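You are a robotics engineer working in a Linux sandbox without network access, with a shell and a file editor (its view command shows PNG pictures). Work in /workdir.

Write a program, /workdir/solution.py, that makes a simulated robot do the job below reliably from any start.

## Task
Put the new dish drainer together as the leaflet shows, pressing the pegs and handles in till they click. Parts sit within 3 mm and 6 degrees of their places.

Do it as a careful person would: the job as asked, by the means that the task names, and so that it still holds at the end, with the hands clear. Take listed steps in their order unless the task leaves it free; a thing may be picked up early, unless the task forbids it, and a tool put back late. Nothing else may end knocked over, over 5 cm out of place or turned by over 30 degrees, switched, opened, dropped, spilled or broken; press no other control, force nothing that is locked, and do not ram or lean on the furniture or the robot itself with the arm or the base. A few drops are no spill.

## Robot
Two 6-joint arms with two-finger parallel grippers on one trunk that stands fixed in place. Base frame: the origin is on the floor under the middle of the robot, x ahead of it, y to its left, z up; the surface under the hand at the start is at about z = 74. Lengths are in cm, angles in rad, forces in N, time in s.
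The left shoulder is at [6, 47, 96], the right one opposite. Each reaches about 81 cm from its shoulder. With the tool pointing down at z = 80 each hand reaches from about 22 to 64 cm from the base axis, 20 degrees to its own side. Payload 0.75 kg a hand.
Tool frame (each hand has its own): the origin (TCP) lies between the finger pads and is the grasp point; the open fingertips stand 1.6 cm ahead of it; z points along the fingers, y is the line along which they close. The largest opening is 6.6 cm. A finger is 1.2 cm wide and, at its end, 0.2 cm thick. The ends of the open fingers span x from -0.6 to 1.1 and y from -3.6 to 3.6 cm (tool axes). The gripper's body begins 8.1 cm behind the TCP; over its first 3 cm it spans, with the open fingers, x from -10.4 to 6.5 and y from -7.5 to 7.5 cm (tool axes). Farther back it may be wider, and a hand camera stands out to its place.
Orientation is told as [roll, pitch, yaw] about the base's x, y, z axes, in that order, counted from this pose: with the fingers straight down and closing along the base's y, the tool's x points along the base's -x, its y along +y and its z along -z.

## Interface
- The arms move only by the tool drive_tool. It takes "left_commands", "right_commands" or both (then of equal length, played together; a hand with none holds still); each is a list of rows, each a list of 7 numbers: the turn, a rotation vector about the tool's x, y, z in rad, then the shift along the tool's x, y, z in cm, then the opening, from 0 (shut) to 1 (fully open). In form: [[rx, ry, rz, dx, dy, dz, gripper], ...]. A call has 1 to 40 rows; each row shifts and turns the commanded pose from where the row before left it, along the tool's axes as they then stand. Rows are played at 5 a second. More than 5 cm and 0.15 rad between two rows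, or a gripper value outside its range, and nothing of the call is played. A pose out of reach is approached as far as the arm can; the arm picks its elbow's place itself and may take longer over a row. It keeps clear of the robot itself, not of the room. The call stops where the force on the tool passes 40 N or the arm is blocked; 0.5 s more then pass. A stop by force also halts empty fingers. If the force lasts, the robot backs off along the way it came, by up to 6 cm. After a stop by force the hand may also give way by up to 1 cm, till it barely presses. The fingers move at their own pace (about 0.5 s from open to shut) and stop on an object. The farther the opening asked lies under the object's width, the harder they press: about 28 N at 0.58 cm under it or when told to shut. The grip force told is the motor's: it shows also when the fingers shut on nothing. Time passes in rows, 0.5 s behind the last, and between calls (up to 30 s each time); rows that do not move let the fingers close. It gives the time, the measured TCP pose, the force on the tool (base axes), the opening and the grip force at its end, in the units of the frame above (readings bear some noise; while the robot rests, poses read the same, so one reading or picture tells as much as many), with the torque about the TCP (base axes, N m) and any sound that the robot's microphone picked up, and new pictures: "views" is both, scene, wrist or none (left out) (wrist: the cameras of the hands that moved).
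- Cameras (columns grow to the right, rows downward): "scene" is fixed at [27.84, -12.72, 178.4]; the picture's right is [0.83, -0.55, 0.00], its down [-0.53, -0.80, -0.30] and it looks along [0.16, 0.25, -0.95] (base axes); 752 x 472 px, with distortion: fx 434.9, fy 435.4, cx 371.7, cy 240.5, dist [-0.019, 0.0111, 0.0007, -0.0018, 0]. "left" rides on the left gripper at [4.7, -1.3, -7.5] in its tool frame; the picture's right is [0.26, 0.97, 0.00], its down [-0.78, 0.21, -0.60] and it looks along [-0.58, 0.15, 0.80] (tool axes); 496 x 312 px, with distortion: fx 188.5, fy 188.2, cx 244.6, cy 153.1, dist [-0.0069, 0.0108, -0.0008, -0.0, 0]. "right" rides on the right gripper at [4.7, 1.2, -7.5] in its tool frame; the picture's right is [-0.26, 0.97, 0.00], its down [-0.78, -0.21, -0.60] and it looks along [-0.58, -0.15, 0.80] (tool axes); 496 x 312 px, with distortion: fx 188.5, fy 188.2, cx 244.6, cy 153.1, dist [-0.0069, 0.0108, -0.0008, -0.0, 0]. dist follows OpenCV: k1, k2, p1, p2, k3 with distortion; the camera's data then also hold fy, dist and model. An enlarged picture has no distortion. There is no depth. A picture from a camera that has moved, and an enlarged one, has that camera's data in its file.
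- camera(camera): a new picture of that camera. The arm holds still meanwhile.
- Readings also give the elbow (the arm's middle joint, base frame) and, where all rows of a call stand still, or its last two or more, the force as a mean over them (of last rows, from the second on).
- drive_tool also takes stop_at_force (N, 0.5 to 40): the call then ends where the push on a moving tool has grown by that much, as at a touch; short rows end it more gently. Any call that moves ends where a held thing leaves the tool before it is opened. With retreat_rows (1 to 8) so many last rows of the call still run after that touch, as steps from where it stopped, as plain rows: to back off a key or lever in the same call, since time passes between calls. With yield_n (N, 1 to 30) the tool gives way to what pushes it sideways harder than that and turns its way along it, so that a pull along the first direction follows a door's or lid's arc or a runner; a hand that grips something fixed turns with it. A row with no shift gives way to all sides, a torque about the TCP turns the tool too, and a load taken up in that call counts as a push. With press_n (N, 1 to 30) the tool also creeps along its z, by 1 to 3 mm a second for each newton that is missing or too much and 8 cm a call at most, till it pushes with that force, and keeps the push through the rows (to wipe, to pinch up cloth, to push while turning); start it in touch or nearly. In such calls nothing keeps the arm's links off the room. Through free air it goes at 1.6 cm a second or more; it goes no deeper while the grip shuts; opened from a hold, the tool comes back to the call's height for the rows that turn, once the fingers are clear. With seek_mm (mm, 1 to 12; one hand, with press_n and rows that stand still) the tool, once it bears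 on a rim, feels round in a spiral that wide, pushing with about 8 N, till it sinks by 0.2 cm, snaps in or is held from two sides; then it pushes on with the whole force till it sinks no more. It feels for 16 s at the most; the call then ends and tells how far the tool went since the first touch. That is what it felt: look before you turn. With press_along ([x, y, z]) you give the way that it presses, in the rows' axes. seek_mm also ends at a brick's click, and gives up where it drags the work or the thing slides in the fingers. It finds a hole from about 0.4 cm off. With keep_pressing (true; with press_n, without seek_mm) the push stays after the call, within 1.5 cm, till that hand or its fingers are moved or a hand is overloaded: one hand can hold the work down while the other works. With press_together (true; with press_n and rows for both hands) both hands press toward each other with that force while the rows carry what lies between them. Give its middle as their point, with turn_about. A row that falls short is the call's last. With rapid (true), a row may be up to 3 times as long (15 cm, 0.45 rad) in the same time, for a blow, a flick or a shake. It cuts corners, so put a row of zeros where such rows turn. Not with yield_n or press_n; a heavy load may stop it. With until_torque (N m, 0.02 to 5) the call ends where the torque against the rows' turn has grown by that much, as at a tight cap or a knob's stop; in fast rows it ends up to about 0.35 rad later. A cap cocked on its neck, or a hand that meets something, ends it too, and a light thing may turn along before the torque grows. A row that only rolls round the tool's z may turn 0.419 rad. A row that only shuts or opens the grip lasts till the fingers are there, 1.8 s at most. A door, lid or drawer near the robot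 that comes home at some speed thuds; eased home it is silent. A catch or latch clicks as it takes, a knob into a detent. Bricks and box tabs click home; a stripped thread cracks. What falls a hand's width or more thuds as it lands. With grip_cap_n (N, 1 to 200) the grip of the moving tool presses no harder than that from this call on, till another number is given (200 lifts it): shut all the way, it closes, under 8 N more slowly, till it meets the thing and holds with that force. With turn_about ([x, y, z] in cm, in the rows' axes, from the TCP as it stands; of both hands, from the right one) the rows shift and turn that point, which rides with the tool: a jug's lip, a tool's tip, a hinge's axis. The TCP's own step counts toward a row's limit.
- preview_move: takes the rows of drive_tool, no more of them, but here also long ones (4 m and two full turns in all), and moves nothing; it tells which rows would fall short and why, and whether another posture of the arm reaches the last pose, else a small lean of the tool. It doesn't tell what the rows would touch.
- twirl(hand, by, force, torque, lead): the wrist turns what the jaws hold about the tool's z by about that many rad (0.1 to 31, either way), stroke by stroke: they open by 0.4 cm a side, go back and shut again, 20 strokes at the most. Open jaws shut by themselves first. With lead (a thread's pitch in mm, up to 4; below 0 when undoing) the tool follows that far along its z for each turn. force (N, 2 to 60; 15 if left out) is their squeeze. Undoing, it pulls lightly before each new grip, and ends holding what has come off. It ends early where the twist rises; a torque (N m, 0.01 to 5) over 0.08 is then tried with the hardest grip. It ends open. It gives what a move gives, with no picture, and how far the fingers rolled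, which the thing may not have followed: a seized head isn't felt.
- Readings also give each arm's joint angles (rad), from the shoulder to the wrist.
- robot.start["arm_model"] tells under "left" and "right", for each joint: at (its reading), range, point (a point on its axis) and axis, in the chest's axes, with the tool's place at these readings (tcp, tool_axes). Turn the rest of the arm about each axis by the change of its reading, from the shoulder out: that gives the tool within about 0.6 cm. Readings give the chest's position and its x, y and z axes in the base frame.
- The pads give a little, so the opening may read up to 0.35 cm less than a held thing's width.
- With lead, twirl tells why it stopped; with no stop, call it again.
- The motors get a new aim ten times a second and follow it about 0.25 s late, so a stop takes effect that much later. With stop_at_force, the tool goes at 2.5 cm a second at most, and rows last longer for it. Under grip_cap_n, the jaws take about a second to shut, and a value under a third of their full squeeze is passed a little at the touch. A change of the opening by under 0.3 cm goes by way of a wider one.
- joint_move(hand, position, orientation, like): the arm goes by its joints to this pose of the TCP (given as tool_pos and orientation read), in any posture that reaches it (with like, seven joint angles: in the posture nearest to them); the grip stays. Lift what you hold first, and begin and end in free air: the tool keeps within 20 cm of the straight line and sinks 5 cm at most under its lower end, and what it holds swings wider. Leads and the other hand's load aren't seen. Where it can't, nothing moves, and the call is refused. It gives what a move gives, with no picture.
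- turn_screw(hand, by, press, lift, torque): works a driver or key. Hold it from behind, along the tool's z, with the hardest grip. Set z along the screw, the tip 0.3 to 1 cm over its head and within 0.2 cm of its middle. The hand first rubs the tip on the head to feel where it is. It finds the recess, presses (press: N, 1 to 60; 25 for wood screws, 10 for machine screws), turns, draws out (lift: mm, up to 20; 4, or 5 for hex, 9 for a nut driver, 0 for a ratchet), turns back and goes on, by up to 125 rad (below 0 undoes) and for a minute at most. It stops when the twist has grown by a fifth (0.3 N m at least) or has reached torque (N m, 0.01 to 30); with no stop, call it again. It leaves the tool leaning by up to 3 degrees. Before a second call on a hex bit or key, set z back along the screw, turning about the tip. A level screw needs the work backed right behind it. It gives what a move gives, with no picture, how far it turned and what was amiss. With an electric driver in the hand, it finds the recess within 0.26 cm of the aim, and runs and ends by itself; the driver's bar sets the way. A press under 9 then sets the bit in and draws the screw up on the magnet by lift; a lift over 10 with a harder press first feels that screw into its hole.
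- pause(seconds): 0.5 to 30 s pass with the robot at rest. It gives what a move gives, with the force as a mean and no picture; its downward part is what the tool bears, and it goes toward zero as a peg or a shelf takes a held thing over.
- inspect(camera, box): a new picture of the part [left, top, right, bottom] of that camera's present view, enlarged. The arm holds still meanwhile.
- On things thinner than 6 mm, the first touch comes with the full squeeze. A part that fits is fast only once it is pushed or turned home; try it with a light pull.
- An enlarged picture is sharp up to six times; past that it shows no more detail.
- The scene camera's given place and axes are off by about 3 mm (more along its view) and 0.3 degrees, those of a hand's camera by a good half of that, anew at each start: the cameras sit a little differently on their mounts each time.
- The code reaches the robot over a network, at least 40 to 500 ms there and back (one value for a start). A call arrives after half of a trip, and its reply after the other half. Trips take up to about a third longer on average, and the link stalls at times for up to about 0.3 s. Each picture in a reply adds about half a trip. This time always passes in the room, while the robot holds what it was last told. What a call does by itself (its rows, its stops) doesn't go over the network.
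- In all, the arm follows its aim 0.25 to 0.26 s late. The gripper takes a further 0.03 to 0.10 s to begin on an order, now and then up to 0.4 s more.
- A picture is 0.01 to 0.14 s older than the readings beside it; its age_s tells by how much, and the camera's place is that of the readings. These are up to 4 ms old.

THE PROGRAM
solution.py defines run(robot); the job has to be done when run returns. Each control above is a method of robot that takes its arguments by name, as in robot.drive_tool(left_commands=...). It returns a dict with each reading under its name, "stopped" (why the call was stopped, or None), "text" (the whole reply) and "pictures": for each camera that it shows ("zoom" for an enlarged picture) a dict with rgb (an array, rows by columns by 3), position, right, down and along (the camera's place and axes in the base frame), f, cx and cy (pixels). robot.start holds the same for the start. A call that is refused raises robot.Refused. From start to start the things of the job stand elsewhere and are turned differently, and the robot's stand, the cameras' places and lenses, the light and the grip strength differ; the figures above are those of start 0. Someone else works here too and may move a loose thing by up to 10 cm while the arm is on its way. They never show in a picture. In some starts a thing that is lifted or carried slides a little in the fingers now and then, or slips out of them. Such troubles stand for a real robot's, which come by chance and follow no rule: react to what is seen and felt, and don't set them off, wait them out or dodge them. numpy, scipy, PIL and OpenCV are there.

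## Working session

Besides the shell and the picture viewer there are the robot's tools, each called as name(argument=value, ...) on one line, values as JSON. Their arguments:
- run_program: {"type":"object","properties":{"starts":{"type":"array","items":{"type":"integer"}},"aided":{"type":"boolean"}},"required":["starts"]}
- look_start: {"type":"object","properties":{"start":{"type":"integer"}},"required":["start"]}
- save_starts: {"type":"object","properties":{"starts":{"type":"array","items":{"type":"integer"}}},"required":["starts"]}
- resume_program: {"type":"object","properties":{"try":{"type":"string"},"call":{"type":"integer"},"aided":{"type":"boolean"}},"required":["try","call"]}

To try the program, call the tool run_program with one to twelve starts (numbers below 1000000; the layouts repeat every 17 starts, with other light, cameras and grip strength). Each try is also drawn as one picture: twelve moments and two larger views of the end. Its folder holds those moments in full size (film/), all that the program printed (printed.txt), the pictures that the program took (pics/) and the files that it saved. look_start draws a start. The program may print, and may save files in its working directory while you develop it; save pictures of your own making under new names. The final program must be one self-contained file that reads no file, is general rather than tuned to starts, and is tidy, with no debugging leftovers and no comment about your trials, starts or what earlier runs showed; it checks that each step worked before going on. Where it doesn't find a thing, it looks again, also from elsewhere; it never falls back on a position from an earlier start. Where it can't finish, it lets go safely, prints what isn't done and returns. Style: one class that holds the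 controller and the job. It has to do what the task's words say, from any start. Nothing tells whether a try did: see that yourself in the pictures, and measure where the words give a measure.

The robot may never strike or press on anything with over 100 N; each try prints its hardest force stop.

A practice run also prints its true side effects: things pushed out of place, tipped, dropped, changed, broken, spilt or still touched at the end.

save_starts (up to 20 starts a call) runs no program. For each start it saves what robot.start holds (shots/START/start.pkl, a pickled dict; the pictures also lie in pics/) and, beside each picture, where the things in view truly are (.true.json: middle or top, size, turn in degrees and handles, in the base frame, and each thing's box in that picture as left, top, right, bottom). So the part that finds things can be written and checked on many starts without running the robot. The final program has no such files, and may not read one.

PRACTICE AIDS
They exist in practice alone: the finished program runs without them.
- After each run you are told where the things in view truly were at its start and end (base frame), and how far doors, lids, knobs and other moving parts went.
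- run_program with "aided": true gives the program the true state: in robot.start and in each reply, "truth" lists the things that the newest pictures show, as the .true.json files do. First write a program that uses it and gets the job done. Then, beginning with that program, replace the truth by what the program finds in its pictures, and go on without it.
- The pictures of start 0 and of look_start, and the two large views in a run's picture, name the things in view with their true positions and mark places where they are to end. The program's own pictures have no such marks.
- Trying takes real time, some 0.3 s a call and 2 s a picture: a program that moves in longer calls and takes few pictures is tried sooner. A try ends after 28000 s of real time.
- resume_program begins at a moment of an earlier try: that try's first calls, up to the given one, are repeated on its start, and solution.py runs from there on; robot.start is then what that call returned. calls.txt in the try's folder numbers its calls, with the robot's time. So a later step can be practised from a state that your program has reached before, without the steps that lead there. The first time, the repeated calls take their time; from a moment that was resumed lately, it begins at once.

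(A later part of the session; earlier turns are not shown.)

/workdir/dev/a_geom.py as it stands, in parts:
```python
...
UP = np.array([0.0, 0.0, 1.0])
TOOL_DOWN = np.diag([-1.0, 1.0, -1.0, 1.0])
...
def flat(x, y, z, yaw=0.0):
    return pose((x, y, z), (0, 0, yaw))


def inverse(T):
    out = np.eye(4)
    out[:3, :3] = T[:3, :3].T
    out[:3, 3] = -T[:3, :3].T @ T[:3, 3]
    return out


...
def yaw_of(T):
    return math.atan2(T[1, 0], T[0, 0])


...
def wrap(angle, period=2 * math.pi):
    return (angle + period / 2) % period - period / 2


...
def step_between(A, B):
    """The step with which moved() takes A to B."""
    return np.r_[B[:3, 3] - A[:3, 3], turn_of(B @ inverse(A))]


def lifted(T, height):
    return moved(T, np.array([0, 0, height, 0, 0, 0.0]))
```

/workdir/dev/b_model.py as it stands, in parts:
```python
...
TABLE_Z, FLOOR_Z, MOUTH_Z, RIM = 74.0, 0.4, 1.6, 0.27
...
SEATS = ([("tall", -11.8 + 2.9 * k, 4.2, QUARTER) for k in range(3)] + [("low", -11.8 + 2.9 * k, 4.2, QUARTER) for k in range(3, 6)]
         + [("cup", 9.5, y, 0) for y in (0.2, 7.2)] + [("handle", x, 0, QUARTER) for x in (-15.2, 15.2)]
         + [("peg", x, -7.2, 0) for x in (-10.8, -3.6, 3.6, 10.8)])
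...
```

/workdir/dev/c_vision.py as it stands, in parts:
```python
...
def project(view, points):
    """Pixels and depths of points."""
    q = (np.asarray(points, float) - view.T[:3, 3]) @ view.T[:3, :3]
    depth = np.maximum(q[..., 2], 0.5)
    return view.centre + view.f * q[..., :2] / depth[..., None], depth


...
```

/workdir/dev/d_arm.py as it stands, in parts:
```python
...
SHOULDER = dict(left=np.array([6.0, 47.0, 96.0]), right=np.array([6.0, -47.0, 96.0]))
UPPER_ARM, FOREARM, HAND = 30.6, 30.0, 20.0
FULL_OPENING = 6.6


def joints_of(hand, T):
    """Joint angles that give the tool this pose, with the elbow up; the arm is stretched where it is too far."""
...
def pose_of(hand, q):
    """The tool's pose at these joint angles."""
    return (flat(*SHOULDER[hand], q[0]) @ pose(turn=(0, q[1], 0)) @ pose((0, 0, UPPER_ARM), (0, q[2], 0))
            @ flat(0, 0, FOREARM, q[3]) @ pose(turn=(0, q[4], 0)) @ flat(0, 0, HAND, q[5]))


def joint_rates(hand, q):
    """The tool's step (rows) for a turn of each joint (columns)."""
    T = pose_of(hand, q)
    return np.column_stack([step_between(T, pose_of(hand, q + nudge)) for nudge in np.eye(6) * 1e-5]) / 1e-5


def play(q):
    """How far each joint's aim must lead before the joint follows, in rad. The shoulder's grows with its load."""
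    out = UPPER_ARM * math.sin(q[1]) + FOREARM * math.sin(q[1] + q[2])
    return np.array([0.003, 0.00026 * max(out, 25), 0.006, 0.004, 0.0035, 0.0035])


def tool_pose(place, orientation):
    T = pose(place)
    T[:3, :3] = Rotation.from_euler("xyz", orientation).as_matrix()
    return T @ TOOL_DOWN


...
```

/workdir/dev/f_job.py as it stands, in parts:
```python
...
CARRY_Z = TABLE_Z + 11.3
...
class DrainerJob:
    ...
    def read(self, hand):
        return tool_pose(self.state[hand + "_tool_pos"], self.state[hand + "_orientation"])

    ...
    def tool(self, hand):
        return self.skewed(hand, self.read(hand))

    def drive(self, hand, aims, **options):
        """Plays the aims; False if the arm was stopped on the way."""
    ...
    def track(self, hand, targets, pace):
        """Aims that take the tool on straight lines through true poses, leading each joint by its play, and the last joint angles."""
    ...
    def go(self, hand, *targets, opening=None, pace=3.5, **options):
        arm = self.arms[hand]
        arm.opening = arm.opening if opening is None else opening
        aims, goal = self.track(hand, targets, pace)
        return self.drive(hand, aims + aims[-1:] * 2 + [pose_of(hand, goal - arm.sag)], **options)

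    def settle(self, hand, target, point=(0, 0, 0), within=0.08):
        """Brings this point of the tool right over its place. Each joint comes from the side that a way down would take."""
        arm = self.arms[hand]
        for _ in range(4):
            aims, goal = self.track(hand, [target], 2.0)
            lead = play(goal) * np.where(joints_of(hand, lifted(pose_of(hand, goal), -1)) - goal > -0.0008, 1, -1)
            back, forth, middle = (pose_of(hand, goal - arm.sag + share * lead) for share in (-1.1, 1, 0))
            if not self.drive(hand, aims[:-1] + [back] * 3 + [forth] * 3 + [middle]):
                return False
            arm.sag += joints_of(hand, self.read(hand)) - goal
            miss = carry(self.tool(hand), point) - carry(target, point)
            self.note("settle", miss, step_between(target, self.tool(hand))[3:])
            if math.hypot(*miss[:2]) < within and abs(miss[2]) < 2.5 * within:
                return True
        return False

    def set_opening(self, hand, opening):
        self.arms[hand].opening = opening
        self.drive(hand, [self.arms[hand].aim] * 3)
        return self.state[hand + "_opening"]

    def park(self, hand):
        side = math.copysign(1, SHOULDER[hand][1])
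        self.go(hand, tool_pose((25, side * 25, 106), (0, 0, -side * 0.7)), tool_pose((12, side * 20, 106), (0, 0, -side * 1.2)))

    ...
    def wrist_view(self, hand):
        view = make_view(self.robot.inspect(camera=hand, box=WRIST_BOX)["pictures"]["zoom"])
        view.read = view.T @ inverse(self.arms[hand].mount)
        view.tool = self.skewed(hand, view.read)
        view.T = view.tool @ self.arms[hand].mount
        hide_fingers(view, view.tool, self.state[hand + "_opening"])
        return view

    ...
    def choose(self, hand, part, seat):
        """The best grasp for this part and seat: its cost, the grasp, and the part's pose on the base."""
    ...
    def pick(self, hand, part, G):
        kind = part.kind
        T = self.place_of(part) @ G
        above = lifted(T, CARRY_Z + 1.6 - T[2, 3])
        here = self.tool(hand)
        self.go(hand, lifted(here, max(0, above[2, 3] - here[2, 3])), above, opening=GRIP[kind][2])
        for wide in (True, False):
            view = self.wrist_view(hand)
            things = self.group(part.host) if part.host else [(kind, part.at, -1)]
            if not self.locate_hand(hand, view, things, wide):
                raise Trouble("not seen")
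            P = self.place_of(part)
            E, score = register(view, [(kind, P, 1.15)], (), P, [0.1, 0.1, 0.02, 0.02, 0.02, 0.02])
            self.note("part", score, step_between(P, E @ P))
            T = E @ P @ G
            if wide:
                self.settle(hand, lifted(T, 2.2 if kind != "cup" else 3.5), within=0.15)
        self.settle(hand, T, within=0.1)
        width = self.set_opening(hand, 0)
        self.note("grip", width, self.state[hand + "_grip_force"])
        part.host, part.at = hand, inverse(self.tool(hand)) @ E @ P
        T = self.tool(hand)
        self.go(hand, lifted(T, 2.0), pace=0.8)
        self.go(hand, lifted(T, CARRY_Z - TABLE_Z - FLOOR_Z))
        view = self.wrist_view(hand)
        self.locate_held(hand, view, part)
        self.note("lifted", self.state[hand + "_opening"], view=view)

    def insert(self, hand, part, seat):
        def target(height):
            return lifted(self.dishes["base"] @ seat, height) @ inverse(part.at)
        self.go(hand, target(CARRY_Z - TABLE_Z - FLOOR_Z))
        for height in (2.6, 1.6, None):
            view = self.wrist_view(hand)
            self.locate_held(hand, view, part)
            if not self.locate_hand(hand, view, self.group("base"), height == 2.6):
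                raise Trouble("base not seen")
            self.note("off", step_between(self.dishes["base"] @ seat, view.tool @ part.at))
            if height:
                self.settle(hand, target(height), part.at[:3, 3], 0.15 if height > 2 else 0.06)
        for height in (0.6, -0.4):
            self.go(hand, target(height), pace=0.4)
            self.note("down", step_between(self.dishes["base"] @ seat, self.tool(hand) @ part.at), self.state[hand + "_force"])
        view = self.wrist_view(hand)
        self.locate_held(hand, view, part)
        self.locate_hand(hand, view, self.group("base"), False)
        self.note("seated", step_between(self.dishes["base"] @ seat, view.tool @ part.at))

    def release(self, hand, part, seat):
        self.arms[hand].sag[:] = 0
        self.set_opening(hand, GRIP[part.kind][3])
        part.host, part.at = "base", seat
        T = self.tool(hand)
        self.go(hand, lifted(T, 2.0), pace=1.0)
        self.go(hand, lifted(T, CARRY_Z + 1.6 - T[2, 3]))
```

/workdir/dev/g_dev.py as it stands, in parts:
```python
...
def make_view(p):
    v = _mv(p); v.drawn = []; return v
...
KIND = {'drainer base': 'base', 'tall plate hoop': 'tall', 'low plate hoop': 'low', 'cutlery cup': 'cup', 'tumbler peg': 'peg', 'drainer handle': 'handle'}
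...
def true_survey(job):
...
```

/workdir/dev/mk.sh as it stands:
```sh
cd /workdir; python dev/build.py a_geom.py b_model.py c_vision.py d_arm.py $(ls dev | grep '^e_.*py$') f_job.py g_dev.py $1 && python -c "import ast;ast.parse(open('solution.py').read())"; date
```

```bash
cd /workdir; python - <<'E'
p='dev/d_arm.py'; s=open(p).read()
s=s.replace("FULL_OPENING = 6.6\n","FULL_OPENING = 6.6\nSTIFFNESS = np.array([90, 240, 230, 25, 80, 10])  # N m per rad\n")
open(p,'w').write(s)
p='dev/f_job.py'; s=open(p).read()
s=s.replace("arm.sag += joints_of(hand, self.read(hand)) - goal","arm.sag += gain * (joints_of(hand, self.read(hand)) - goal)")
s=s.replace("for _ in range(4):\n            aims, goal = self.track(hand, [target], 2.0)","for gain in (0.9, 0.5, 0.4, 0.3):\n            aims, goal = self.track(hand, [target], 2.0)")
s=s.replace('''    def set_opening''','''    def push(self, hand, force, rows=5):
        """Builds up this force (N, base axes) where the tool stands."""
        arm = self.arms[hand]
        q = joints_of(hand, self.read(hand))
        torque = joint_rates(hand, q)[:3].T @ force / 100
        lead = play(q) * np.clip(torque / 0.3, -1, 1)
        aims = [pose_of(hand, q - arm.sag + lead + min(1, k / rows) * torque / STIFFNESS) for k in range(1, rows + 3)]
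        return self.drive(hand, aims)

    def set_opening''')
a=s.index("        for height in (0.6, -0.4):"); b=s.index("        view = self.wrist_view(hand)",a)
s=s[:a]+'''        for height in (0.9, 0.5, 0.0):
            self.go(hand, target(height), pace=0.4)
            self.note("down", step_between(self.dishes["base"] @ seat, self.tool(hand) @ part.at), self.state[hand + "_force"], self.truth(part, seat))
        for force in dict(peg=(5, 10, 15, 20, 25, 30), handle=(5, 10, 15, 20, 25, 30)).get(part.kind, (4, 8)):
            self.push(hand, -force * UP)
            self.note("push", force, step_between(self.dishes["base"] @ seat, self.tool(hand) @ part.at), self.state[hand + "_force"], self.truth(part, seat))
        self.push(hand, 0 * UP, 1)
'''+s[b:]
s=s.replace('''        self.arms[hand].sag[:] = 0
''','')
s=s.replace('''self.note("off", step_between(self.dishes["base"] @ seat, view.tool @ part.at))''','''self.note("off", step_between(self.dishes["base"] @ seat, view.tool @ part.at), self.truth(part, seat))''')
s=s.replace('''        self.go(hand, lifted(T, CARRY_Z + 1.6 - T[2, 3]))
''','''        self.go(hand, lifted(T, CARRY_Z + 1.6 - T[2, 3]))
        self.note("left", self.truth(part, seat))
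''')
s=s.replace('''        part.host, part.at = "base", seat
''','''        part.host, part.at = "base", seat
        self.note("opened", self.truth(part, seat))
''')
open(p,'w').write(s)
p='dev/g_dev.py'; s=open(p).read()
s+='''def _truth(self, part, seat):
    tr = self.state.get('truth')
    if not tr: return ''
    S = self.dishes['base'] @ seat; out = ''
    b = [t for t in tr if t['name'] == 'drainer base']
    if b:
        self._tb = flat(*b[0]['centre'][:2], 74, np.radians(b[0]['yaw']))
    S = getattr(self, '_tb', self.dishes['base']) @ seat
    c = [t for t in tr if KIND.get(t['name']) == part.kind]
    if c:
        t = min(c, key=lambda t: np.linalg.norm(np.array(t['centre'][:2]) - S[:2, 3]))
        out = 'TRUE d %s z %.1f yaw %.0f tilt %s' % (np.array(t['centre'][:2]) - S[:2, 3], t['centre'][2] - t['size'][2] / 2 - 74.4, np.degrees(wrap(np.radians(t['yaw']) - yaw_of(S), np.pi / 2)), t['tilt'])
    if b: out += ' base %s %s' % (b[0]['centre'][:2], b[0]['yaw'])
    extra = [l for l in self.state['text'].split('\\n') if any(w in l.lower() for w in ('click', 'sound', 'thud', 'heard'))]
    return out + ' ' + ' '.join(extra)
DrainerJob.truth = _truth
def shot(job, P, half, name):
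    c = make_view(job.robot.start['pictures']['scene']); (u, v), d = project(c, P); a = half * c.f / d
    r = job.robot.inspect(camera='scene', box=[max(0, int(u - a * 1.59)), max(0, int(v - a)), min(752, int(u + a * 1.59)), min(472, int(v + a))])
    cv2.imwrite(name + '.jpg', r['pictures']['zoom']['rgb'][:, :, ::-1])
def do(job, hand, i, side=False):
    kind,x,y,t=SEATS[i]; seat=flat(x,y,FLOOR_Z,t)
    opts=[(job.choose(hand,p,seat),p) for p in job.parts if p.kind==kind and p.host!='base']
    (c,G,seat),part=min(opts,key=lambda o:o[0][0])
    if c>4: job.note('skip',i,c); return
    job.pick(hand,part,G)
    if side:
        s=1 if hand=='left' else -1
        T=job.tool(hand); H=tool_pose((36,8*s,103),(0,0,-0.5*s)); job.go(hand,H@inverse(part.at)@inverse(TOOL_DOWN)@inverse(flat(0,0,0,0))@np.eye(4) if False else lifted(T,6))
        shot(job,(job.tool(hand)@part.at)[:3,3]+[0,0,3],7,'side%d'%i)
    job.insert(hand,part,seat); job.release(hand,part,seat)
'''
open(p,'w').write(s)
E
cat > dev/x2.py <<'E'
def run(robot):
    job=DrainerJob(robot)
    for h in SHOULDER: job.park(h)
    true_survey(job)
    for i in (0,1,2,3): do(job,'left',i,i==0)
    job.park('left')
    for i in (6,8,11,12): do(job,'right',i,True)
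    job.park('right')
    shot(job,job.dishes['base'][:3,3],16,'end')
E
sh dev/mk.sh x2.py
```

```text
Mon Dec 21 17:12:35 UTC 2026
```

run_program(starts=[12], aided=true)

```text
start 12: the program ran to its end; ended at 468 s after 256 calls; force stops 0; side effects: none; picture: runs/014_start12/film.png
truly, at the start (base frame, cm): drainer base middle [44.5, 1.2, 75.2], turned 1.0 degrees; tall plate hoop middle [53.7, 41.6, 79.1], turned -93.0 degrees; tall plate hoop middle [39.4, 35.5, 79.1], turned -93.0 degrees; tall plate hoop middle [52.9, 27.7, 79.1], turned -93.0 degrees; low plate hoop middle [39.8, 42.5, 77.7], turned -93.0 degrees; low plate hoop middle [53.3, 34.6, 77.7], turned -93.0 degrees; low plate hoop middle [38.9, 28.5, 77.7], turned -93.0 degrees; cutlery cup middle [43.9, -21.4, 79.1], turned 42.0 degrees; cutlery cup middle [33.0, -44.8, 78.7], turned 95.0 degrees; tumbler peg middle [37.1, -19.2, 79.1], turned 93.0 degrees; tumbler peg middle [37.4, -24.2, 79.1], turned 93.0 degrees; tumbler peg middle [37.6, -29.2, 79.1], turned 93.0 degrees; tumbler peg middle [37.8, -34.2, 79.1], turned 93.0 degrees; drainer handle middle [54.1, -28.0, 77.6], turned -87.0 degrees; drainer handle middle [54.3, -34.0, 77.6], turned -87.0 degrees; hoop packing tray middle [46.3, 35.1, 74.8], turned -93.0 degrees
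truly, at the end (base frame, cm): drainer base middle [44.1, 0.8, 75.2], turned 2.0 degrees; tall plate hoop middle [35.1, 4.8, 79.2], turned -179.0 degrees; tall plate hoop middle [32.2, 4.7, 79.2], turned -178.0 degrees; tall plate hoop middle [38.0, 4.9, 79.2], turned 1.0 degrees; low plate hoop middle [39.8, 42.5, 77.7], turned -93.0 degrees; low plate hoop middle [53.3, 34.6, 77.7], turned -93.0 degrees; low plate hoop middle [40.9, 4.9, 77.8], turned -179.0 degrees; cutlery cup middle [43.8, -21.6, 79.1], turned 42.0 degrees; cutlery cup middle [33.0, -44.8, 78.7], turned 95.0 degrees; tumbler peg middle [37.0, -19.4, 79.1], turned 93.0 degrees; tumbler peg middle [37.2, -24.4, 79.1], turned 93.0 degrees; tumbler peg middle [47.9, -6.5, 79.2], turned 123.0 degrees; tumbler peg middle [40.7, -10.9, 77.1], turned -10.0 degrees; drainer handle middle [53.9, -28.1, 77.6], turned -87.0 degrees; drainer handle middle [28.9, 0.4, 77.7], turned 2.0 degrees
```

```bash
cd /workdir; R=$(ls -d runs/* | tail -1); grep -v "settle\|choose" $R/log.txt
```

```text
12 hand hoop_tray 0.74 [0.18 0.02 -0.01 | -0.6 0.0 3.0] #0
12 part 0.87 [-0.05 -0.09 -0.00 | -0.6 -0.1 0.2] 
15 hand hoop_tray 0.71 [0.17 -0.00 -0.00 | -0.6 -0.0 3.1] #1
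15 part 0.85 [-0.06 -0.09 -0.00 | -0.6 -0.3 0.2] 
20 grip 0.67 22.10 
24 held 0.96 [-0.17 -0.00 -0.04 | 0.0 -1.0 0.2] 
24 lifted 0.67 #2
30 held 0.96 [0.06 -0.01 0.07 | -0.5 -0.0 0.2] 
30 hand base 0.61 [0.14 -0.08 -0.06 | -0.9 -0.1 2.9] #3
30 off [-0.05 0.32 10.51 | 0.5 -0.8 -0.3] TRUE d [-0.03  0.31] z 10.0 yaw -1 tilt 2 base [44.5, 1.2] 1.0  
40 held 0.96 [0.03 -0.01 -0.00 | 0.0 0.2 0.1] 
40 hand base 0.63 [0.15 -0.11 -0.09 | -0.9 -0.1 3.0] #4
40 off [-0.01 0.04 2.49 | 0.1 0.2 0.3] TRUE d [0.07 0.01] z 2.0 yaw 0 tilt 2 base [44.5, 1.2] 1.0  
49 held 0.89 [-0.19 -0.03 -0.02 | 0.1 -1.1 0.2] 
49 hand base 0.61 [0.10 -0.09 -0.10 | -1.0 -0.1 2.9] #5
49 off [-0.10 -0.01 1.33 | -1.0 0.2 -0.3] TRUE d [0.07 0.01] z 0.8 yaw 0 tilt 0 base [44.5, 1.2] 1.0  
51 down [-0.07 -0.01 0.88 | 0.2 0.2 -0.2] [-1.7, 3.3, -0.6] TRUE d [ 0.07 -0.09] z 0.4 yaw 0 tilt 2 base [44.5, 1.2] 1.0  
53 down [0.18 -0.16 0.77 | -0.0 -0.2 -0.1] [1.9, -0.6, 4.3] TRUE d [ 0.17 -0.09] z 0.2 yaw 0 tilt 2 base [44.5, 1.1] 1.0  
54 down [0.25 -0.26 0.54 | -0.3 -0.2 0.1] [-0.1, 2.8, 5.8] TRUE d [ 0.17 -0.09] z 0.1 yaw 0 tilt 2 base [44.5, 0.9] 1.0  
56 push 4 [0.19 -0.24 0.53 | -0.3 -0.2 -0.1] [-1.5, 3.6, 9.9] TRUE d [ 0.17 -0.09] z 0.1 yaw 0 tilt 1 base [44.5, 0.9] 1.0  
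58 push 8 [0.07 -0.23 0.50 | -0.2 0.2 0.1] [1.4, -0.5, 15.7] TRUE d [ 0.17 -0.09] z 0.1 yaw 0 tilt 1 base [44.5, 0.9] 1.0  
60 held 0.91 [-0.20 -0.07 -0.04 | 0.5 -1.3 0.0] 
60 hand base 0.56 [-0.03 -0.00 -0.08 | -1.0 -0.2 2.4] #6
60 seated [-0.07 -0.27 0.58 | -1.3 0.7 -0.3] 
62 opened TRUE d [ 0.07 -0.09] z 0.1 yaw 0 tilt 0 base [44.5, 0.9] 1.0  
65 left TRUE d [ 0.07 -0.09] z 0.1 yaw 0 tilt 0 base [44.5, 0.9] 1.0  
69 hand hoop_tray 0.71 [0.13 0.06 -0.01 | -0.5 0.3 3.0] #7
69 part 0.81 [-0.04 -0.02 0.00 | -0.1 -0.0 -0.1] 
76 hand hoop_tray 0.68 [0.13 0.06 -0.01 | -0.5 0.3 3.0] #8
76 part 0.87 [-0.08 -0.11 -0.00 | -0.7 -0.3 0.1] 
87 grip 0.64 21.90 
90 held 0.93 [-0.10 0.07 -0.11 | 0.3 -1.1 0.1] 
90 lifted 0.64 #9
95 held 0.88 [-0.00 0.01 -0.05 | 0.1 -0.1 0.1] 
95 hand base 0.61 [-0.18 0.14 -0.11 | -0.8 -0.0 2.4] #10
95 off [0.13 0.26 10.86 | -0.1 -0.7 -0.6] TRUE d [0.07 0.16] z 10.9 yaw 0 tilt 1 base [44.5, 0.9] 1.0  
101 held 0.92 [0.02 -0.01 -0.05 | -0.2 0.3 0.2] 
101 hand base 0.65 [-0.20 0.08 -0.13 | -0.8 -0.1 2.4] #11
101 off [-0.24 -0.03 2.64 | 0.5 -0.3 -0.3] TRUE d [-0.13 -0.14] z 2.6 yaw 0 tilt 2 base [44.5, 0.9] 1.0  
110 held 0.91 [0.01 -0.02 -0.07 | 0.0 0.0 0.1] 
110 hand base 0.65 [-0.18 0.08 -0.13 | -0.8 -0.1 2.4] #12
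110 off [-0.08 0.06 1.53 | 0.1 0.2 -0.0] TRUE d [ 0.07 -0.04] z 1.5 yaw 1 tilt 1 base [44.5, 0.9] 1.0  
112 down [0.19 -0.05 1.15 | -0.4 -0.1 0.0] [1.9, -1.1, 2.5] TRUE d [ 0.17 -0.14] z 1.1 yaw 1 tilt 1 base [44.5, 0.9] 1.0  
113 down [0.49 0.02 1.06 | -0.4 -0.4 0.3] [-0.2, 3.4, 0.9] TRUE d [ 0.17 -0.04] z 1.0 yaw 1 tilt 3 base [44.6, 0.8] 1.0  
115 down [0.60 -0.01 0.64 | -0.7 -0.6 0.2] [0.3, 1.9, 5.4] TRUE d [ 0.27 -0.04] z 1.0 yaw 1 tilt 3 base [44.6, 0.8] 1.0  
117 push 4 [0.59 0.22 0.10 | -0.4 -0.5 -0.1] [1.7, -0.3, 1.8] TRUE d [0.27 0.16] z 0.5 yaw 0 tilt 4 base [44.6, 0.8] 1.0  
120 push 8 [0.03 0.08 -0.38 | -0.3 0.0 -0.3] [-2.7, 2.1, 9.1] TRUE d [-0.03  0.06] z 0.1 yaw 0 tilt 1 base [44.6, 0.8] 1.0  
121 held 0.73 [-0.08 -0.09 -0.09 | 1.0 -0.5 -0.1] 
121 hand base 0.62 [-0.23 0.08 -0.14 | -0.6 -0.0 2.4] #13
121 seated [-0.10 -0.05 -0.17 | -0.6 1.0 -0.3] 
122 opened TRUE d [-0.13 -0.04] z 0.1 yaw 0 tilt 0 base [44.6, 0.8] 1.0  
126 left TRUE d [-0.13 -0.04] z 0.1 yaw 0 tilt 0 base [44.6, 0.8] 1.0  
131 hand hoop_tray 0.67 [0.21 0.19 -0.01 | -1.0 0.3 3.0] #14
131 part 0.87 [-0.03 -0.07 0.00 | -0.6 0.2 0.0] 
135 hand hoop_tray 0.65 [0.19 0.15 0.00 | -0.9 0.3 2.9] #15
135 part 0.88 [-0.06 -0.12 -0.00 | -0.9 -0.1 0.2] 
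146 grip 0.65 21.90 
150 held 0.94 [-0.08 0.06 -0.09 | -0.3 -0.4 0.2] 
150 lifted 0.65 #16
154 held 0.84 [0.03 0.02 -0.01 | -0.2 0.9 -0.2] 
154 hand base 0.66 [-0.60 0.31 -0.15 | -0.5 -0.3 2.1] #17
154 off [-0.23 0.75 11.13 | -0.7 -1.0 -0.6] TRUE d [-0.33  0.71] z 11.3 yaw 0 tilt 1 base [44.6, 0.8] 1.0  
162 held 0.84 [0.00 -0.06 -0.01 | 0.2 -0.7 0.8] 
162 hand base 0.66 [-0.52 0.30 -0.16 | -0.5 -0.4 2.2] #18
162 off [0.09 -0.02 2.52 | 1.0 -0.3 -0.9] TRUE d [-0.03 -0.09] z 2.7 yaw 0 tilt 1 base [44.6, 0.8] 1.0  
169 held 0.79 [0.00 -0.04 -0.04 | 0.1 0.1 0.5] 
169 hand base 0.65 [-0.55 0.26 -0.19 | -0.5 -0.4 2.3] #19
169 off [0.01 0.11 1.73 | 0.2 -0.1 -0.4] TRUE d [-0.13  0.11] z 1.8 yaw 1 tilt 0 base [44.6, 0.8] 1.0  
171 down [0.04 -0.23 1.07 | -0.4 -0.1 -0.1] [2.6, -3.8, 0.0] TRUE d [-0.13 -0.09] z 1.2 yaw 1 tilt 1 base [44.6, 0.8] 1.0  
173 down [0.22 -0.05 0.85 | -0.2 -0.4 -0.2] [0.2, 1.7, 0.4] TRUE d [-0.03  0.01] z 1.0 yaw 1 tilt 1 base [44.6, 0.8] 1.0  
175 down [0.22 0.07 0.29 | -0.2 -0.1 -0.2] [0.8, -0.8, -0.1] TRUE d [0.07 0.11] z 0.4 yaw 1 tilt 2 base [44.6, 0.8] 1.0  
177 push 4 [0.02 0.16 0.03 | -0.1 0.0 -0.6] [-2.3, 0.7, 3.5] TRUE d [-0.03  0.11] z 0.2 yaw 0 tilt 1 base [44.6, 0.8] 1.0  
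179 push 8 [-0.22 -0.08 -0.12 | -0.4 0.3 -1.1] [-1.1, 0.1, 10.5] TRUE d [-0.23  0.01] z 0.1 yaw 0 tilt 1 base [44.6, 0.8] 1.0  
180 held 0.80 [-0.10 -0.30 -0.02 | 2.0 -0.5 -0.2] 
180 hand base 0.65 [-0.54 0.26 -0.15 | -0.3 -0.1 2.5] #20
180 seated [0.04 0.09 -0.01 | 0.5 -1.4 -0.8] 
182 opened TRUE d [0.07 0.01] z 0.1 yaw 0 tilt 0 base [44.5, 0.8] 1.0  
186 left TRUE d [0.07 0.01] z 0.1 yaw 0 tilt 0 base [44.5, 0.8] 1.0  
191 hand hoop_tray 0.52 [0.13 0.05 -0.06 | -1.1 -0.3 2.5] #21
191 part 0.82 [-0.01 -0.06 -0.00 | -0.5 0.0 -0.4] 
200 hand hoop_tray 0.46 [0.03 -0.02 -0.05 | -0.8 -1.1 2.1] #22
200 part 0.75 [-0.02 -0.07 -0.00 | -0.7 -0.1 -0.8] 
211 grip 0.68 21.90 
214 held 0.86 [-0.06 0.10 0.12 | -1.6 -0.6 -0.3] 
214 lifted 0.68 #23
219 held 0.79 [-0.01 0.03 -0.04 | -0.2 0.1 0.0] 
219 hand base 0.67 [-0.20 0.14 -0.07 | -0.8 0.5 2.1] #24
219 off [-0.18 0.75 10.83 | 2.1 0.8 -0.0] TRUE d [-0.13  0.85] z 11.0 yaw -1 tilt 2 base [44.5, 0.8] 1.0  
227 held 0.70 [-0.00 0.00 -0.02 | -0.1 0.1 -0.1] 
227 hand base 0.62 [-0.23 0.14 -0.10 | -1.1 0.3 2.2] #25
227 off [-0.12 -0.04 2.63 | -0.1 0.1 0.0] TRUE d [-0.13  0.15] z 2.9 yaw -1 tilt 1 base [44.5, 0.8] 1.0  
236 held 0.65 [-0.00 -0.01 -0.02 | -0.1 -0.2 -0.3] 
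236 hand base 0.61 [-0.23 0.18 -0.10 | -1.2 0.2 2.2] #26
236 off [-0.07 0.07 1.47 | -0.2 0.0 0.2] TRUE d [-0.13  0.25] z 1.8 yaw -1 tilt 0 base [44.5, 0.8] 1.0  
238 down [0.20 -0.16 0.98 | -0.2 -0.2 -0.1] [4.0, -4.2, -0.6] TRUE d [ 0.07 -0.05] z 1.2 yaw -1 tilt 0 base [44.5, 0.8] 1.0  
240 down [0.19 -0.16 0.83 | -0.3 -0.2 0.5] [-1.3, 3.0, 0.2] TRUE d [ 0.07 -0.05] z 1.0 yaw -1 tilt 1 base [44.5, 0.8] 1.0  
242 down [0.30 -0.03 0.23 | -0.3 -0.2 0.4] [0.1, -0.2, -0.1] TRUE d [0.07 0.05] z 0.5 yaw 0 tilt 2 base [44.6, 0.8] 1.0  
244 push 4 [0.26 0.05 -0.07 | 0.1 0.1 0.4] [-0.5, -0.5, 4.2] TRUE d [-0.03  0.05] z 0.2 yaw 0 tilt 2 base [44.6, 0.8] 1.0  
246 push 8 [0.19 -0.03 -0.18 | 0.4 -0.0 0.4] [-2.9, 1.8, 11.9] TRUE d [-0.03  0.05] z 0.1 yaw 0 tilt 1 base [44.6, 0.8] 1.0  
247 held 0.65 [-0.04 -0.06 -0.11 | 0.5 -0.1 -0.5] 
247 hand base 0.56 [-0.22 0.16 -0.12 | -1.1 0.2 2.2] #27
247 seated [0.10 -0.14 -0.04 | 0.5 0.5 0.9] 
249 opened TRUE d [-0.03 -0.05] z 0.1 yaw 0 tilt 0 base [44.6, 0.8] 1.0  
253 left TRUE d [-0.03 -0.05] z 0.1 yaw 0 tilt 0 base [44.6, 0.8] 1.0  
257 skip 6 9.17 
261 hand peg_tray 0.75 [0.31 0.31 0.35 | 0.2 1.3 1.3] #28
261 part 0.86 [0.00 0.01 0.00 | 0.1 -0.3 0.4] 
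267 hand peg_tray 0.73 [0.21 0.32 0.25 | 0.1 0.9 1.3] #29
267 part 0.87 [0.01 -0.01 0.00 | -0.1 -0.5 0.3] 
273 grip 0.86 21.70 
277 held 0.66 [-0.09 -0.04 -0.02 | -0.0 -1.6 0.2] 
277 lifted 0.86 #30
283 held 0.67 [-0.05 0.02 -0.20 | -1.4 0.5 -0.0] 
283 hand base 0.61 [0.19 0.44 0.20 | -0.2 0.6 1.0] #31
283 off [-0.00 0.03 11.00 | -0.9 -0.0 -0.4] TRUE d [0.1  0.07] z 10.6 yaw -1 tilt 3 base [44.6, 0.8] 1.0  
289 held 0.63 [0.13 -0.05 -0.00 | 0.4 1.1 0.0] 
289 hand base 0.60 [0.12 0.49 0.11 | -0.3 0.3 0.9] #32
289 off [0.11 -0.11 2.58 | -0.9 -0.8 -0.2] TRUE d [0.2  0.07] z 2.2 yaw 0 tilt 2 base [44.6, 0.8] 1.0  
294 held 0.69 [-0.00 -0.01 -0.00 | 0.1 0.1 -0.1] 
294 hand base 0.63 [0.07 0.49 0.06 | -0.5 -0.0 1.0] #33
294 off [0.07 0.09 1.50 | 0.3 -0.6 -0.1] TRUE d [0.2  0.17] z 1.2 yaw 0 tilt 2 base [44.6, 0.8] 1.0  
296 down [0.22 0.04 1.37 | 0.3 0.1 -0.4] [-0.5, -2.6, 2.3] TRUE d [0.3  0.17] z 1.1 yaw 0 tilt 4 base [44.6, 0.9] 1.0  
298 down [0.18 -0.22 0.46 | -0.3 0.1 -0.2] [0.8, 0.3, -0.9] TRUE d [ 0.2  -0.03] z 0.2 yaw 0 tilt 5 base [44.6, 1.0] 1.0  
300 down [0.01 -0.00 0.28 | 0.0 -0.1 -0.2] [-1.2, 0.9, 5.0] TRUE d [0.1  0.07] z 0.0 yaw 0 tilt 2 base [44.6, 1.0] 1.0 heard: snap 
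302 push 5 [-0.21 0.03 0.26 | -0.0 0.1 -0.2] [-1.8, -2.4, 10.5] TRUE d [-0.    0.07] z 0.0 yaw 0 tilt 0 base [44.6, 1.0] 1.0  
304 push 10 [-0.23 0.06 0.25 | 0.2 0.2 -0.2] [2.9, 5.1, 17.4] TRUE d [-0.    0.07] z 0.0 yaw 0 tilt 0 base [44.6, 1.0] 1.0  
306 push 15 [-0.27 0.01 0.14 | 0.2 0.6 -0.3] [2.2, 1.3, 18.1] TRUE d [-0.    0.07] z 0.0 yaw 0 tilt 0 base [44.6, 1.0] 1.0  
308 push 20 [-0.39 -0.51 -0.97 | -0.7 1.5 -0.4] [5.0, 8.6, 19.7] TRUE d [-0.    0.07] z 0.0 yaw 0 tilt 0 base [44.4, 0.9] 1.0  
310 push 25 [-0.72 -1.34 -2.41 | -1.9 2.7 -0.5] [5.0, 7.8, 19.3] TRUE d [-0.   -0.13] z 0.0 yaw 0 tilt 0 base [44.1, 0.7] 1.0  
312 push 30 [-1.03 -1.94 -3.50 | -2.7 3.8 -0.4] [4.6, 5.2, 29.3] TRUE d [-0.   -0.03] z 0.0 yaw 0 tilt 0 base [43.9, 0.4] 1.0  
314 held 0.35 [0.00 -0.23 0.01 | 1.8 0.0 -0.2] 
314 hand base 0.16 [0.07 0.49 0.06 | -0.5 -0.0 1.0] #34
314 seated [-0.81 -1.86 -3.45 | -2.5 1.9 -0.0] 
316 opened TRUE d [-0.   -0.13] z 0.0 yaw 0 tilt 0 base [43.8, 0.4] 1.0  
320 left TRUE d [-0.   -0.13] z 0.0 yaw 0 tilt 0 base [43.8, 0.4] 1.0  
325 hand peg_tray 0.77 [0.12 0.29 0.32 | -0.5 0.2 1.7] #35
325 part 0.86 [-0.01 -0.01 -0.00 | -0.1 0.0 0.0] 
332 hand peg_tray 0.78 [0.12 0.29 0.31 | -0.4 0.2 1.7] #36
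332 part 0.80 [-0.01 -0.01 -0.00 | -0.2 0.1 0.0] 
339 grip 1.18 22.10 
342 held 0.82 [-0.09 -0.10 -0.15 | -0.2 -1.5 0.0] 
342 lifted 1.15 #37
349 held 0.57 [-0.01 -0.05 0.00 | 0.1 0.0 0.0] 
349 hand base 0.69 [1.25 -0.26 0.12 | -0.1 0.1 0.7] #38
349 off [1.48 0.01 10.36 | -0.8 0.1 -1.4] TRUE d [1.47 0.06] z 10.4 yaw -20 tilt 0 base [43.8, 0.4] 1.0  
355 held 0.75 [0.02 -0.02 0.05 | 0.1 0.2 -0.0] 
355 hand base 0.76 [1.35 -0.22 0.11 | -0.3 0.3 0.8] #39
355 off [-0.17 0.20 2.20 | -0.1 0.2 0.3] TRUE d [-0.23  0.06] z 2.3 yaw -18 tilt 1 base [43.8, 0.4] 1.0  
364 held 0.79 [-0.00 -0.01 0.05 | 0.2 0.3 -0.0] 
364 hand base 0.76 [1.38 -0.21 0.12 | -0.4 0.3 0.9] #40
364 off [-0.09 0.24 1.58 | 0.7 0.2 0.2] TRUE d [-0.13  0.06] z 1.7 yaw -18 tilt 1 base [43.8, 0.4] 1.0  
366 down [0.24 0.07 1.17 | -0.1 -0.2 0.1] [-3.2, -3.9, -1.1] TRUE d [ 0.07 -0.04] z 1.3 yaw -18 tilt 1 base [43.8, 0.4] 1.0  
368 down [0.42 0.33 1.14 | 0.4 -0.5 -0.0] [-3.3, -4.6, 3.7] TRUE d [0.17 0.16] z 1.3 yaw -18 tilt 1 base [43.8, 0.4] 1.0  
370 down [0.57 0.82 1.10 | 1.3 -0.9 -0.1] [-0.1, 0.4, 6.1] TRUE d [0.27 0.46] z 1.3 yaw -18 tilt 2 base [43.8, 0.4] 1.0  
372 push 5 [0.56 0.81 1.10 | 1.2 -0.8 -0.1] [-3.5, -2.8, 8.8] TRUE d [0.27 0.46] z 1.3 yaw -18 tilt 2 base [43.8, 0.4] 1.0  
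374 push 10 [0.59 0.86 1.08 | 1.2 -0.8 -0.1] [-0.8, -0.5, 16.3] TRUE d [0.37 0.56] z 1.3 yaw -18 tilt 2 base [43.8, 0.4] 1.0  
376 push 15 [0.60 0.93 1.00 | 1.0 -0.7 -0.2] [2.1, 2.8, 19.1] TRUE d [0.37 0.56] z 1.3 yaw -17 tilt 3 base [43.8, 0.4] 1.0  
378 push 20 [0.53 0.38 0.03 | -0.0 -0.1 -0.5] [0.7, -1.0, 18.6] TRUE d [0.37 0.26] z 1.3 yaw -16 tilt 2 base [43.8, 0.4] 1.0  
380 push 25 [0.38 -0.87 -1.53 | -2.2 1.1 -1.0] [-1.2, -4.4, 19.4] TRUE d [ 0.27 -0.74] z 1.1 yaw -15 tilt 15 base [43.8, 0.4] 1.0  
383 push 30 [0.00 -3.10 -4.65 | -5.5 3.5 -1.9] [0.5, -1.6, 11.8] TRUE d [ 0.07 -4.24] z -2.0 yaw -5 tilt 76 base [44.0, 1.2] 1.0  
384 held 0.04 [0.14 -0.10 -0.00 | 0.6 0.3 0.0] 
384 hand base 0.13 [1.38 -0.21 0.12 | -0.4 0.3 0.9] #41
384 seated [0.21 -2.95 -4.28 | -5.2 3.5 -1.9] 
386 opened TRUE d [-0.03 -4.64] z -2.2 yaw -8 tilt 121 base [44.0, 1.2] 1.0  
389 left TRUE d [-0.03 -4.64] z -2.2 yaw -9 tilt 121 base [44.0, 1.2] 1.0  
394 hand peg_tray 0.71 [0.15 0.29 0.28 | -0.6 0.4 1.7] #42
394 part 0.65 [-0.01 -0.00 -0.00 | -0.0 0.0 -0.0] 
404 hand peg_tray 0.68 [0.16 0.31 0.28 | -0.6 0.5 1.7] #43
404 part 0.62 [-0.01 0.00 -0.00 | 0.1 0.1 -0.0] 
410 grip 1.18 21.50 
414 held 0.61 [-0.12 -0.22 0.01 | 1.4 -0.4 -0.0] 
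414 lifted 1.15 #44
419 held 0.13 [-0.02 -0.03 0.00 | 0.1 -0.1 -0.0] 
419 hand base 0.57 [0.29 0.03 0.16 | -0.7 0.5 0.8] #45
419 off [0.23 -0.42 10.34 | -1.0 0.2 -1.2] TRUE d [ 0.37 -0.56] z 10.5 yaw 0 tilt 2 base [44.0, 1.2] 1.0  
429 held 0.28 [0.07 -0.04 -0.03 | 0.3 0.2 -0.0] 
429 hand base 0.55 [0.33 0.00 0.13 | -0.6 0.7 0.8] #46
429 off [0.10 -0.03 2.28 | -0.1 0.2 0.2] TRUE d [ 0.17 -0.16] z 2.4 yaw 1 tilt 2 base [44.0, 1.2] 1.0  
438 held 0.29 [0.05 -0.05 -0.03 | 0.3 0.1 -0.0] 
438 hand base 0.55 [0.33 -0.03 0.10 | -0.5 0.7 0.8] #47
438 off [0.05 0.04 2.03 | 0.1 0.0 -0.2] TRUE d [ 0.07 -0.16] z 2.2 yaw 1 tilt 2 base [44.0, 1.2] 1.0  
440 down [0.09 -0.08 0.98 | -0.0 -0.2 0.2] [5.6, 3.9, 1.3] TRUE d [ 0.17 -0.26] z 1.1 yaw 1 tilt 2 base [44.0, 1.2] 1.0  
442 down [0.06 0.00 0.86 | 0.2 -0.2 0.1] [0.5, 0.9, 0.0] TRUE d [ 0.07 -0.16] z 1.0 yaw 1 tilt 2 base [44.0, 1.2] 1.0  
444 down [0.07 0.04 0.49 | 0.2 -0.3 0.1] [0.1, -0.6, 1.5] TRUE d [ 0.07 -0.16] z 0.6 yaw 0 tilt 2 base [44.0, 1.2] 1.0  
446 push 5 [0.07 0.03 0.35 | 0.2 -0.4 0.1] [3.5, 3.9, 9.2] TRUE d [ 0.07 -0.16] z 0.5 yaw 1 tilt 2 base [44.0, 1.2] 1.0  
448 push 10 [-0.23 -0.19 -0.09 | -0.1 -0.0 0.0] [1.2, 0.9, 12.5] TRUE d [-0.13 -0.26] z 0.1 yaw 2 tilt 4 base [44.0, 1.2] 1.0 heard: snap 
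450 push 15 [-0.36 -0.22 -0.24 | -0.3 0.1 0.0] [3.8, 3.9, 18.5] TRUE d [-0.23 -0.26] z 0.1 yaw 2 tilt 5 base [44.0, 1.2] 1.0  
452 push 20 [-0.81 -0.50 -0.94 | -1.0 0.7 0.1] [2.6, 4.4, 20.0] TRUE d [-0.33 -0.36] z 0.1 yaw 2 tilt 7 base [44.0, 1.2] 1.0  
454 push 25 [-2.03 -1.32 -2.95 | -2.8 2.6 0.0] [2.9, 3.2, 20.5] TRUE d [-0.43 -0.36] z 0.1 yaw 2 tilt 8 base [44.0, 1.2] 1.0  
456 push 30 [-3.75 -2.80 -5.96 | -5.7 5.5 0.2] [-0.7, -0.6, 3.7] TRUE d [-0.03 -0.16] z 0.1 yaw 2 tilt 2 base [44.0, 1.2] 1.0  
458 held 0.12 [0.22 -0.17 -0.03 | 1.0 0.6 -0.0] 
458 hand base 0.21 [0.33 -0.03 0.10 | -0.5 0.7 0.8] #48
458 seated [-3.71 -2.77 -5.95 | -5.7 5.4 0.3] 
460 opened TRUE d [-0.05 -0.13] z 0.1 yaw 1 tilt 2 base [44.1, 0.8] 2.0  
463 left TRUE d [-0.05 -0.23] z 0.1 yaw 1 tilt 2 base [44.1, 0.8] 2.0  
```

```bash
cd /workdir; ls; ls dev runs; wc -l dev/*.py
```

```text
a.png
dev
m0.png
m1.png
m2.png
pics
runs
shots
solution.py
start0
dev:
D.json
a_geom.py
b_model.py
b_model_param.py
build.py
c_vision.py
cal.pkl
cal0.py
cal1.py
cal2.py
d_arm.py
f_job.py
g_dev.py
mk.sh
mot.py
rect.py
sheet.py
t1.py
t2.py
t3.py
t4.py
top.py
util.py
vs.py
x1.py
x2.py
x3.py

runs:
002_start7
003_start1
004_start6
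005_start7
006_start16
007_start16
008_start7
009_start1
009_start13
009_start6
009_start9
010_start9
011_start9
012_start9
013_start9
014_start12
   72 dev/a_geom.py
  138 dev/b_model.py
  158 dev/b_model_param.py
    3 dev/build.py
  263 dev/c_vision.py
   62 dev/cal0.py
   56 dev/cal1.py
   11 dev/cal2.py
   86 dev/d_arm.py
  238 dev/f_job.py
   73 dev/g_dev.py
   38 dev/mot.py
   19 dev/rect.py
   13 dev/sheet.py
   16 dev/t1.py
   18 dev/t2.py
   18 dev/t3.py
   16 dev/t4.py
   20 dev/top.py
   22 dev/util.py
    4 dev/vs.py
   16 dev/x1.py
    9 dev/x2.py
   28 dev/x3.py
 1397 total
```

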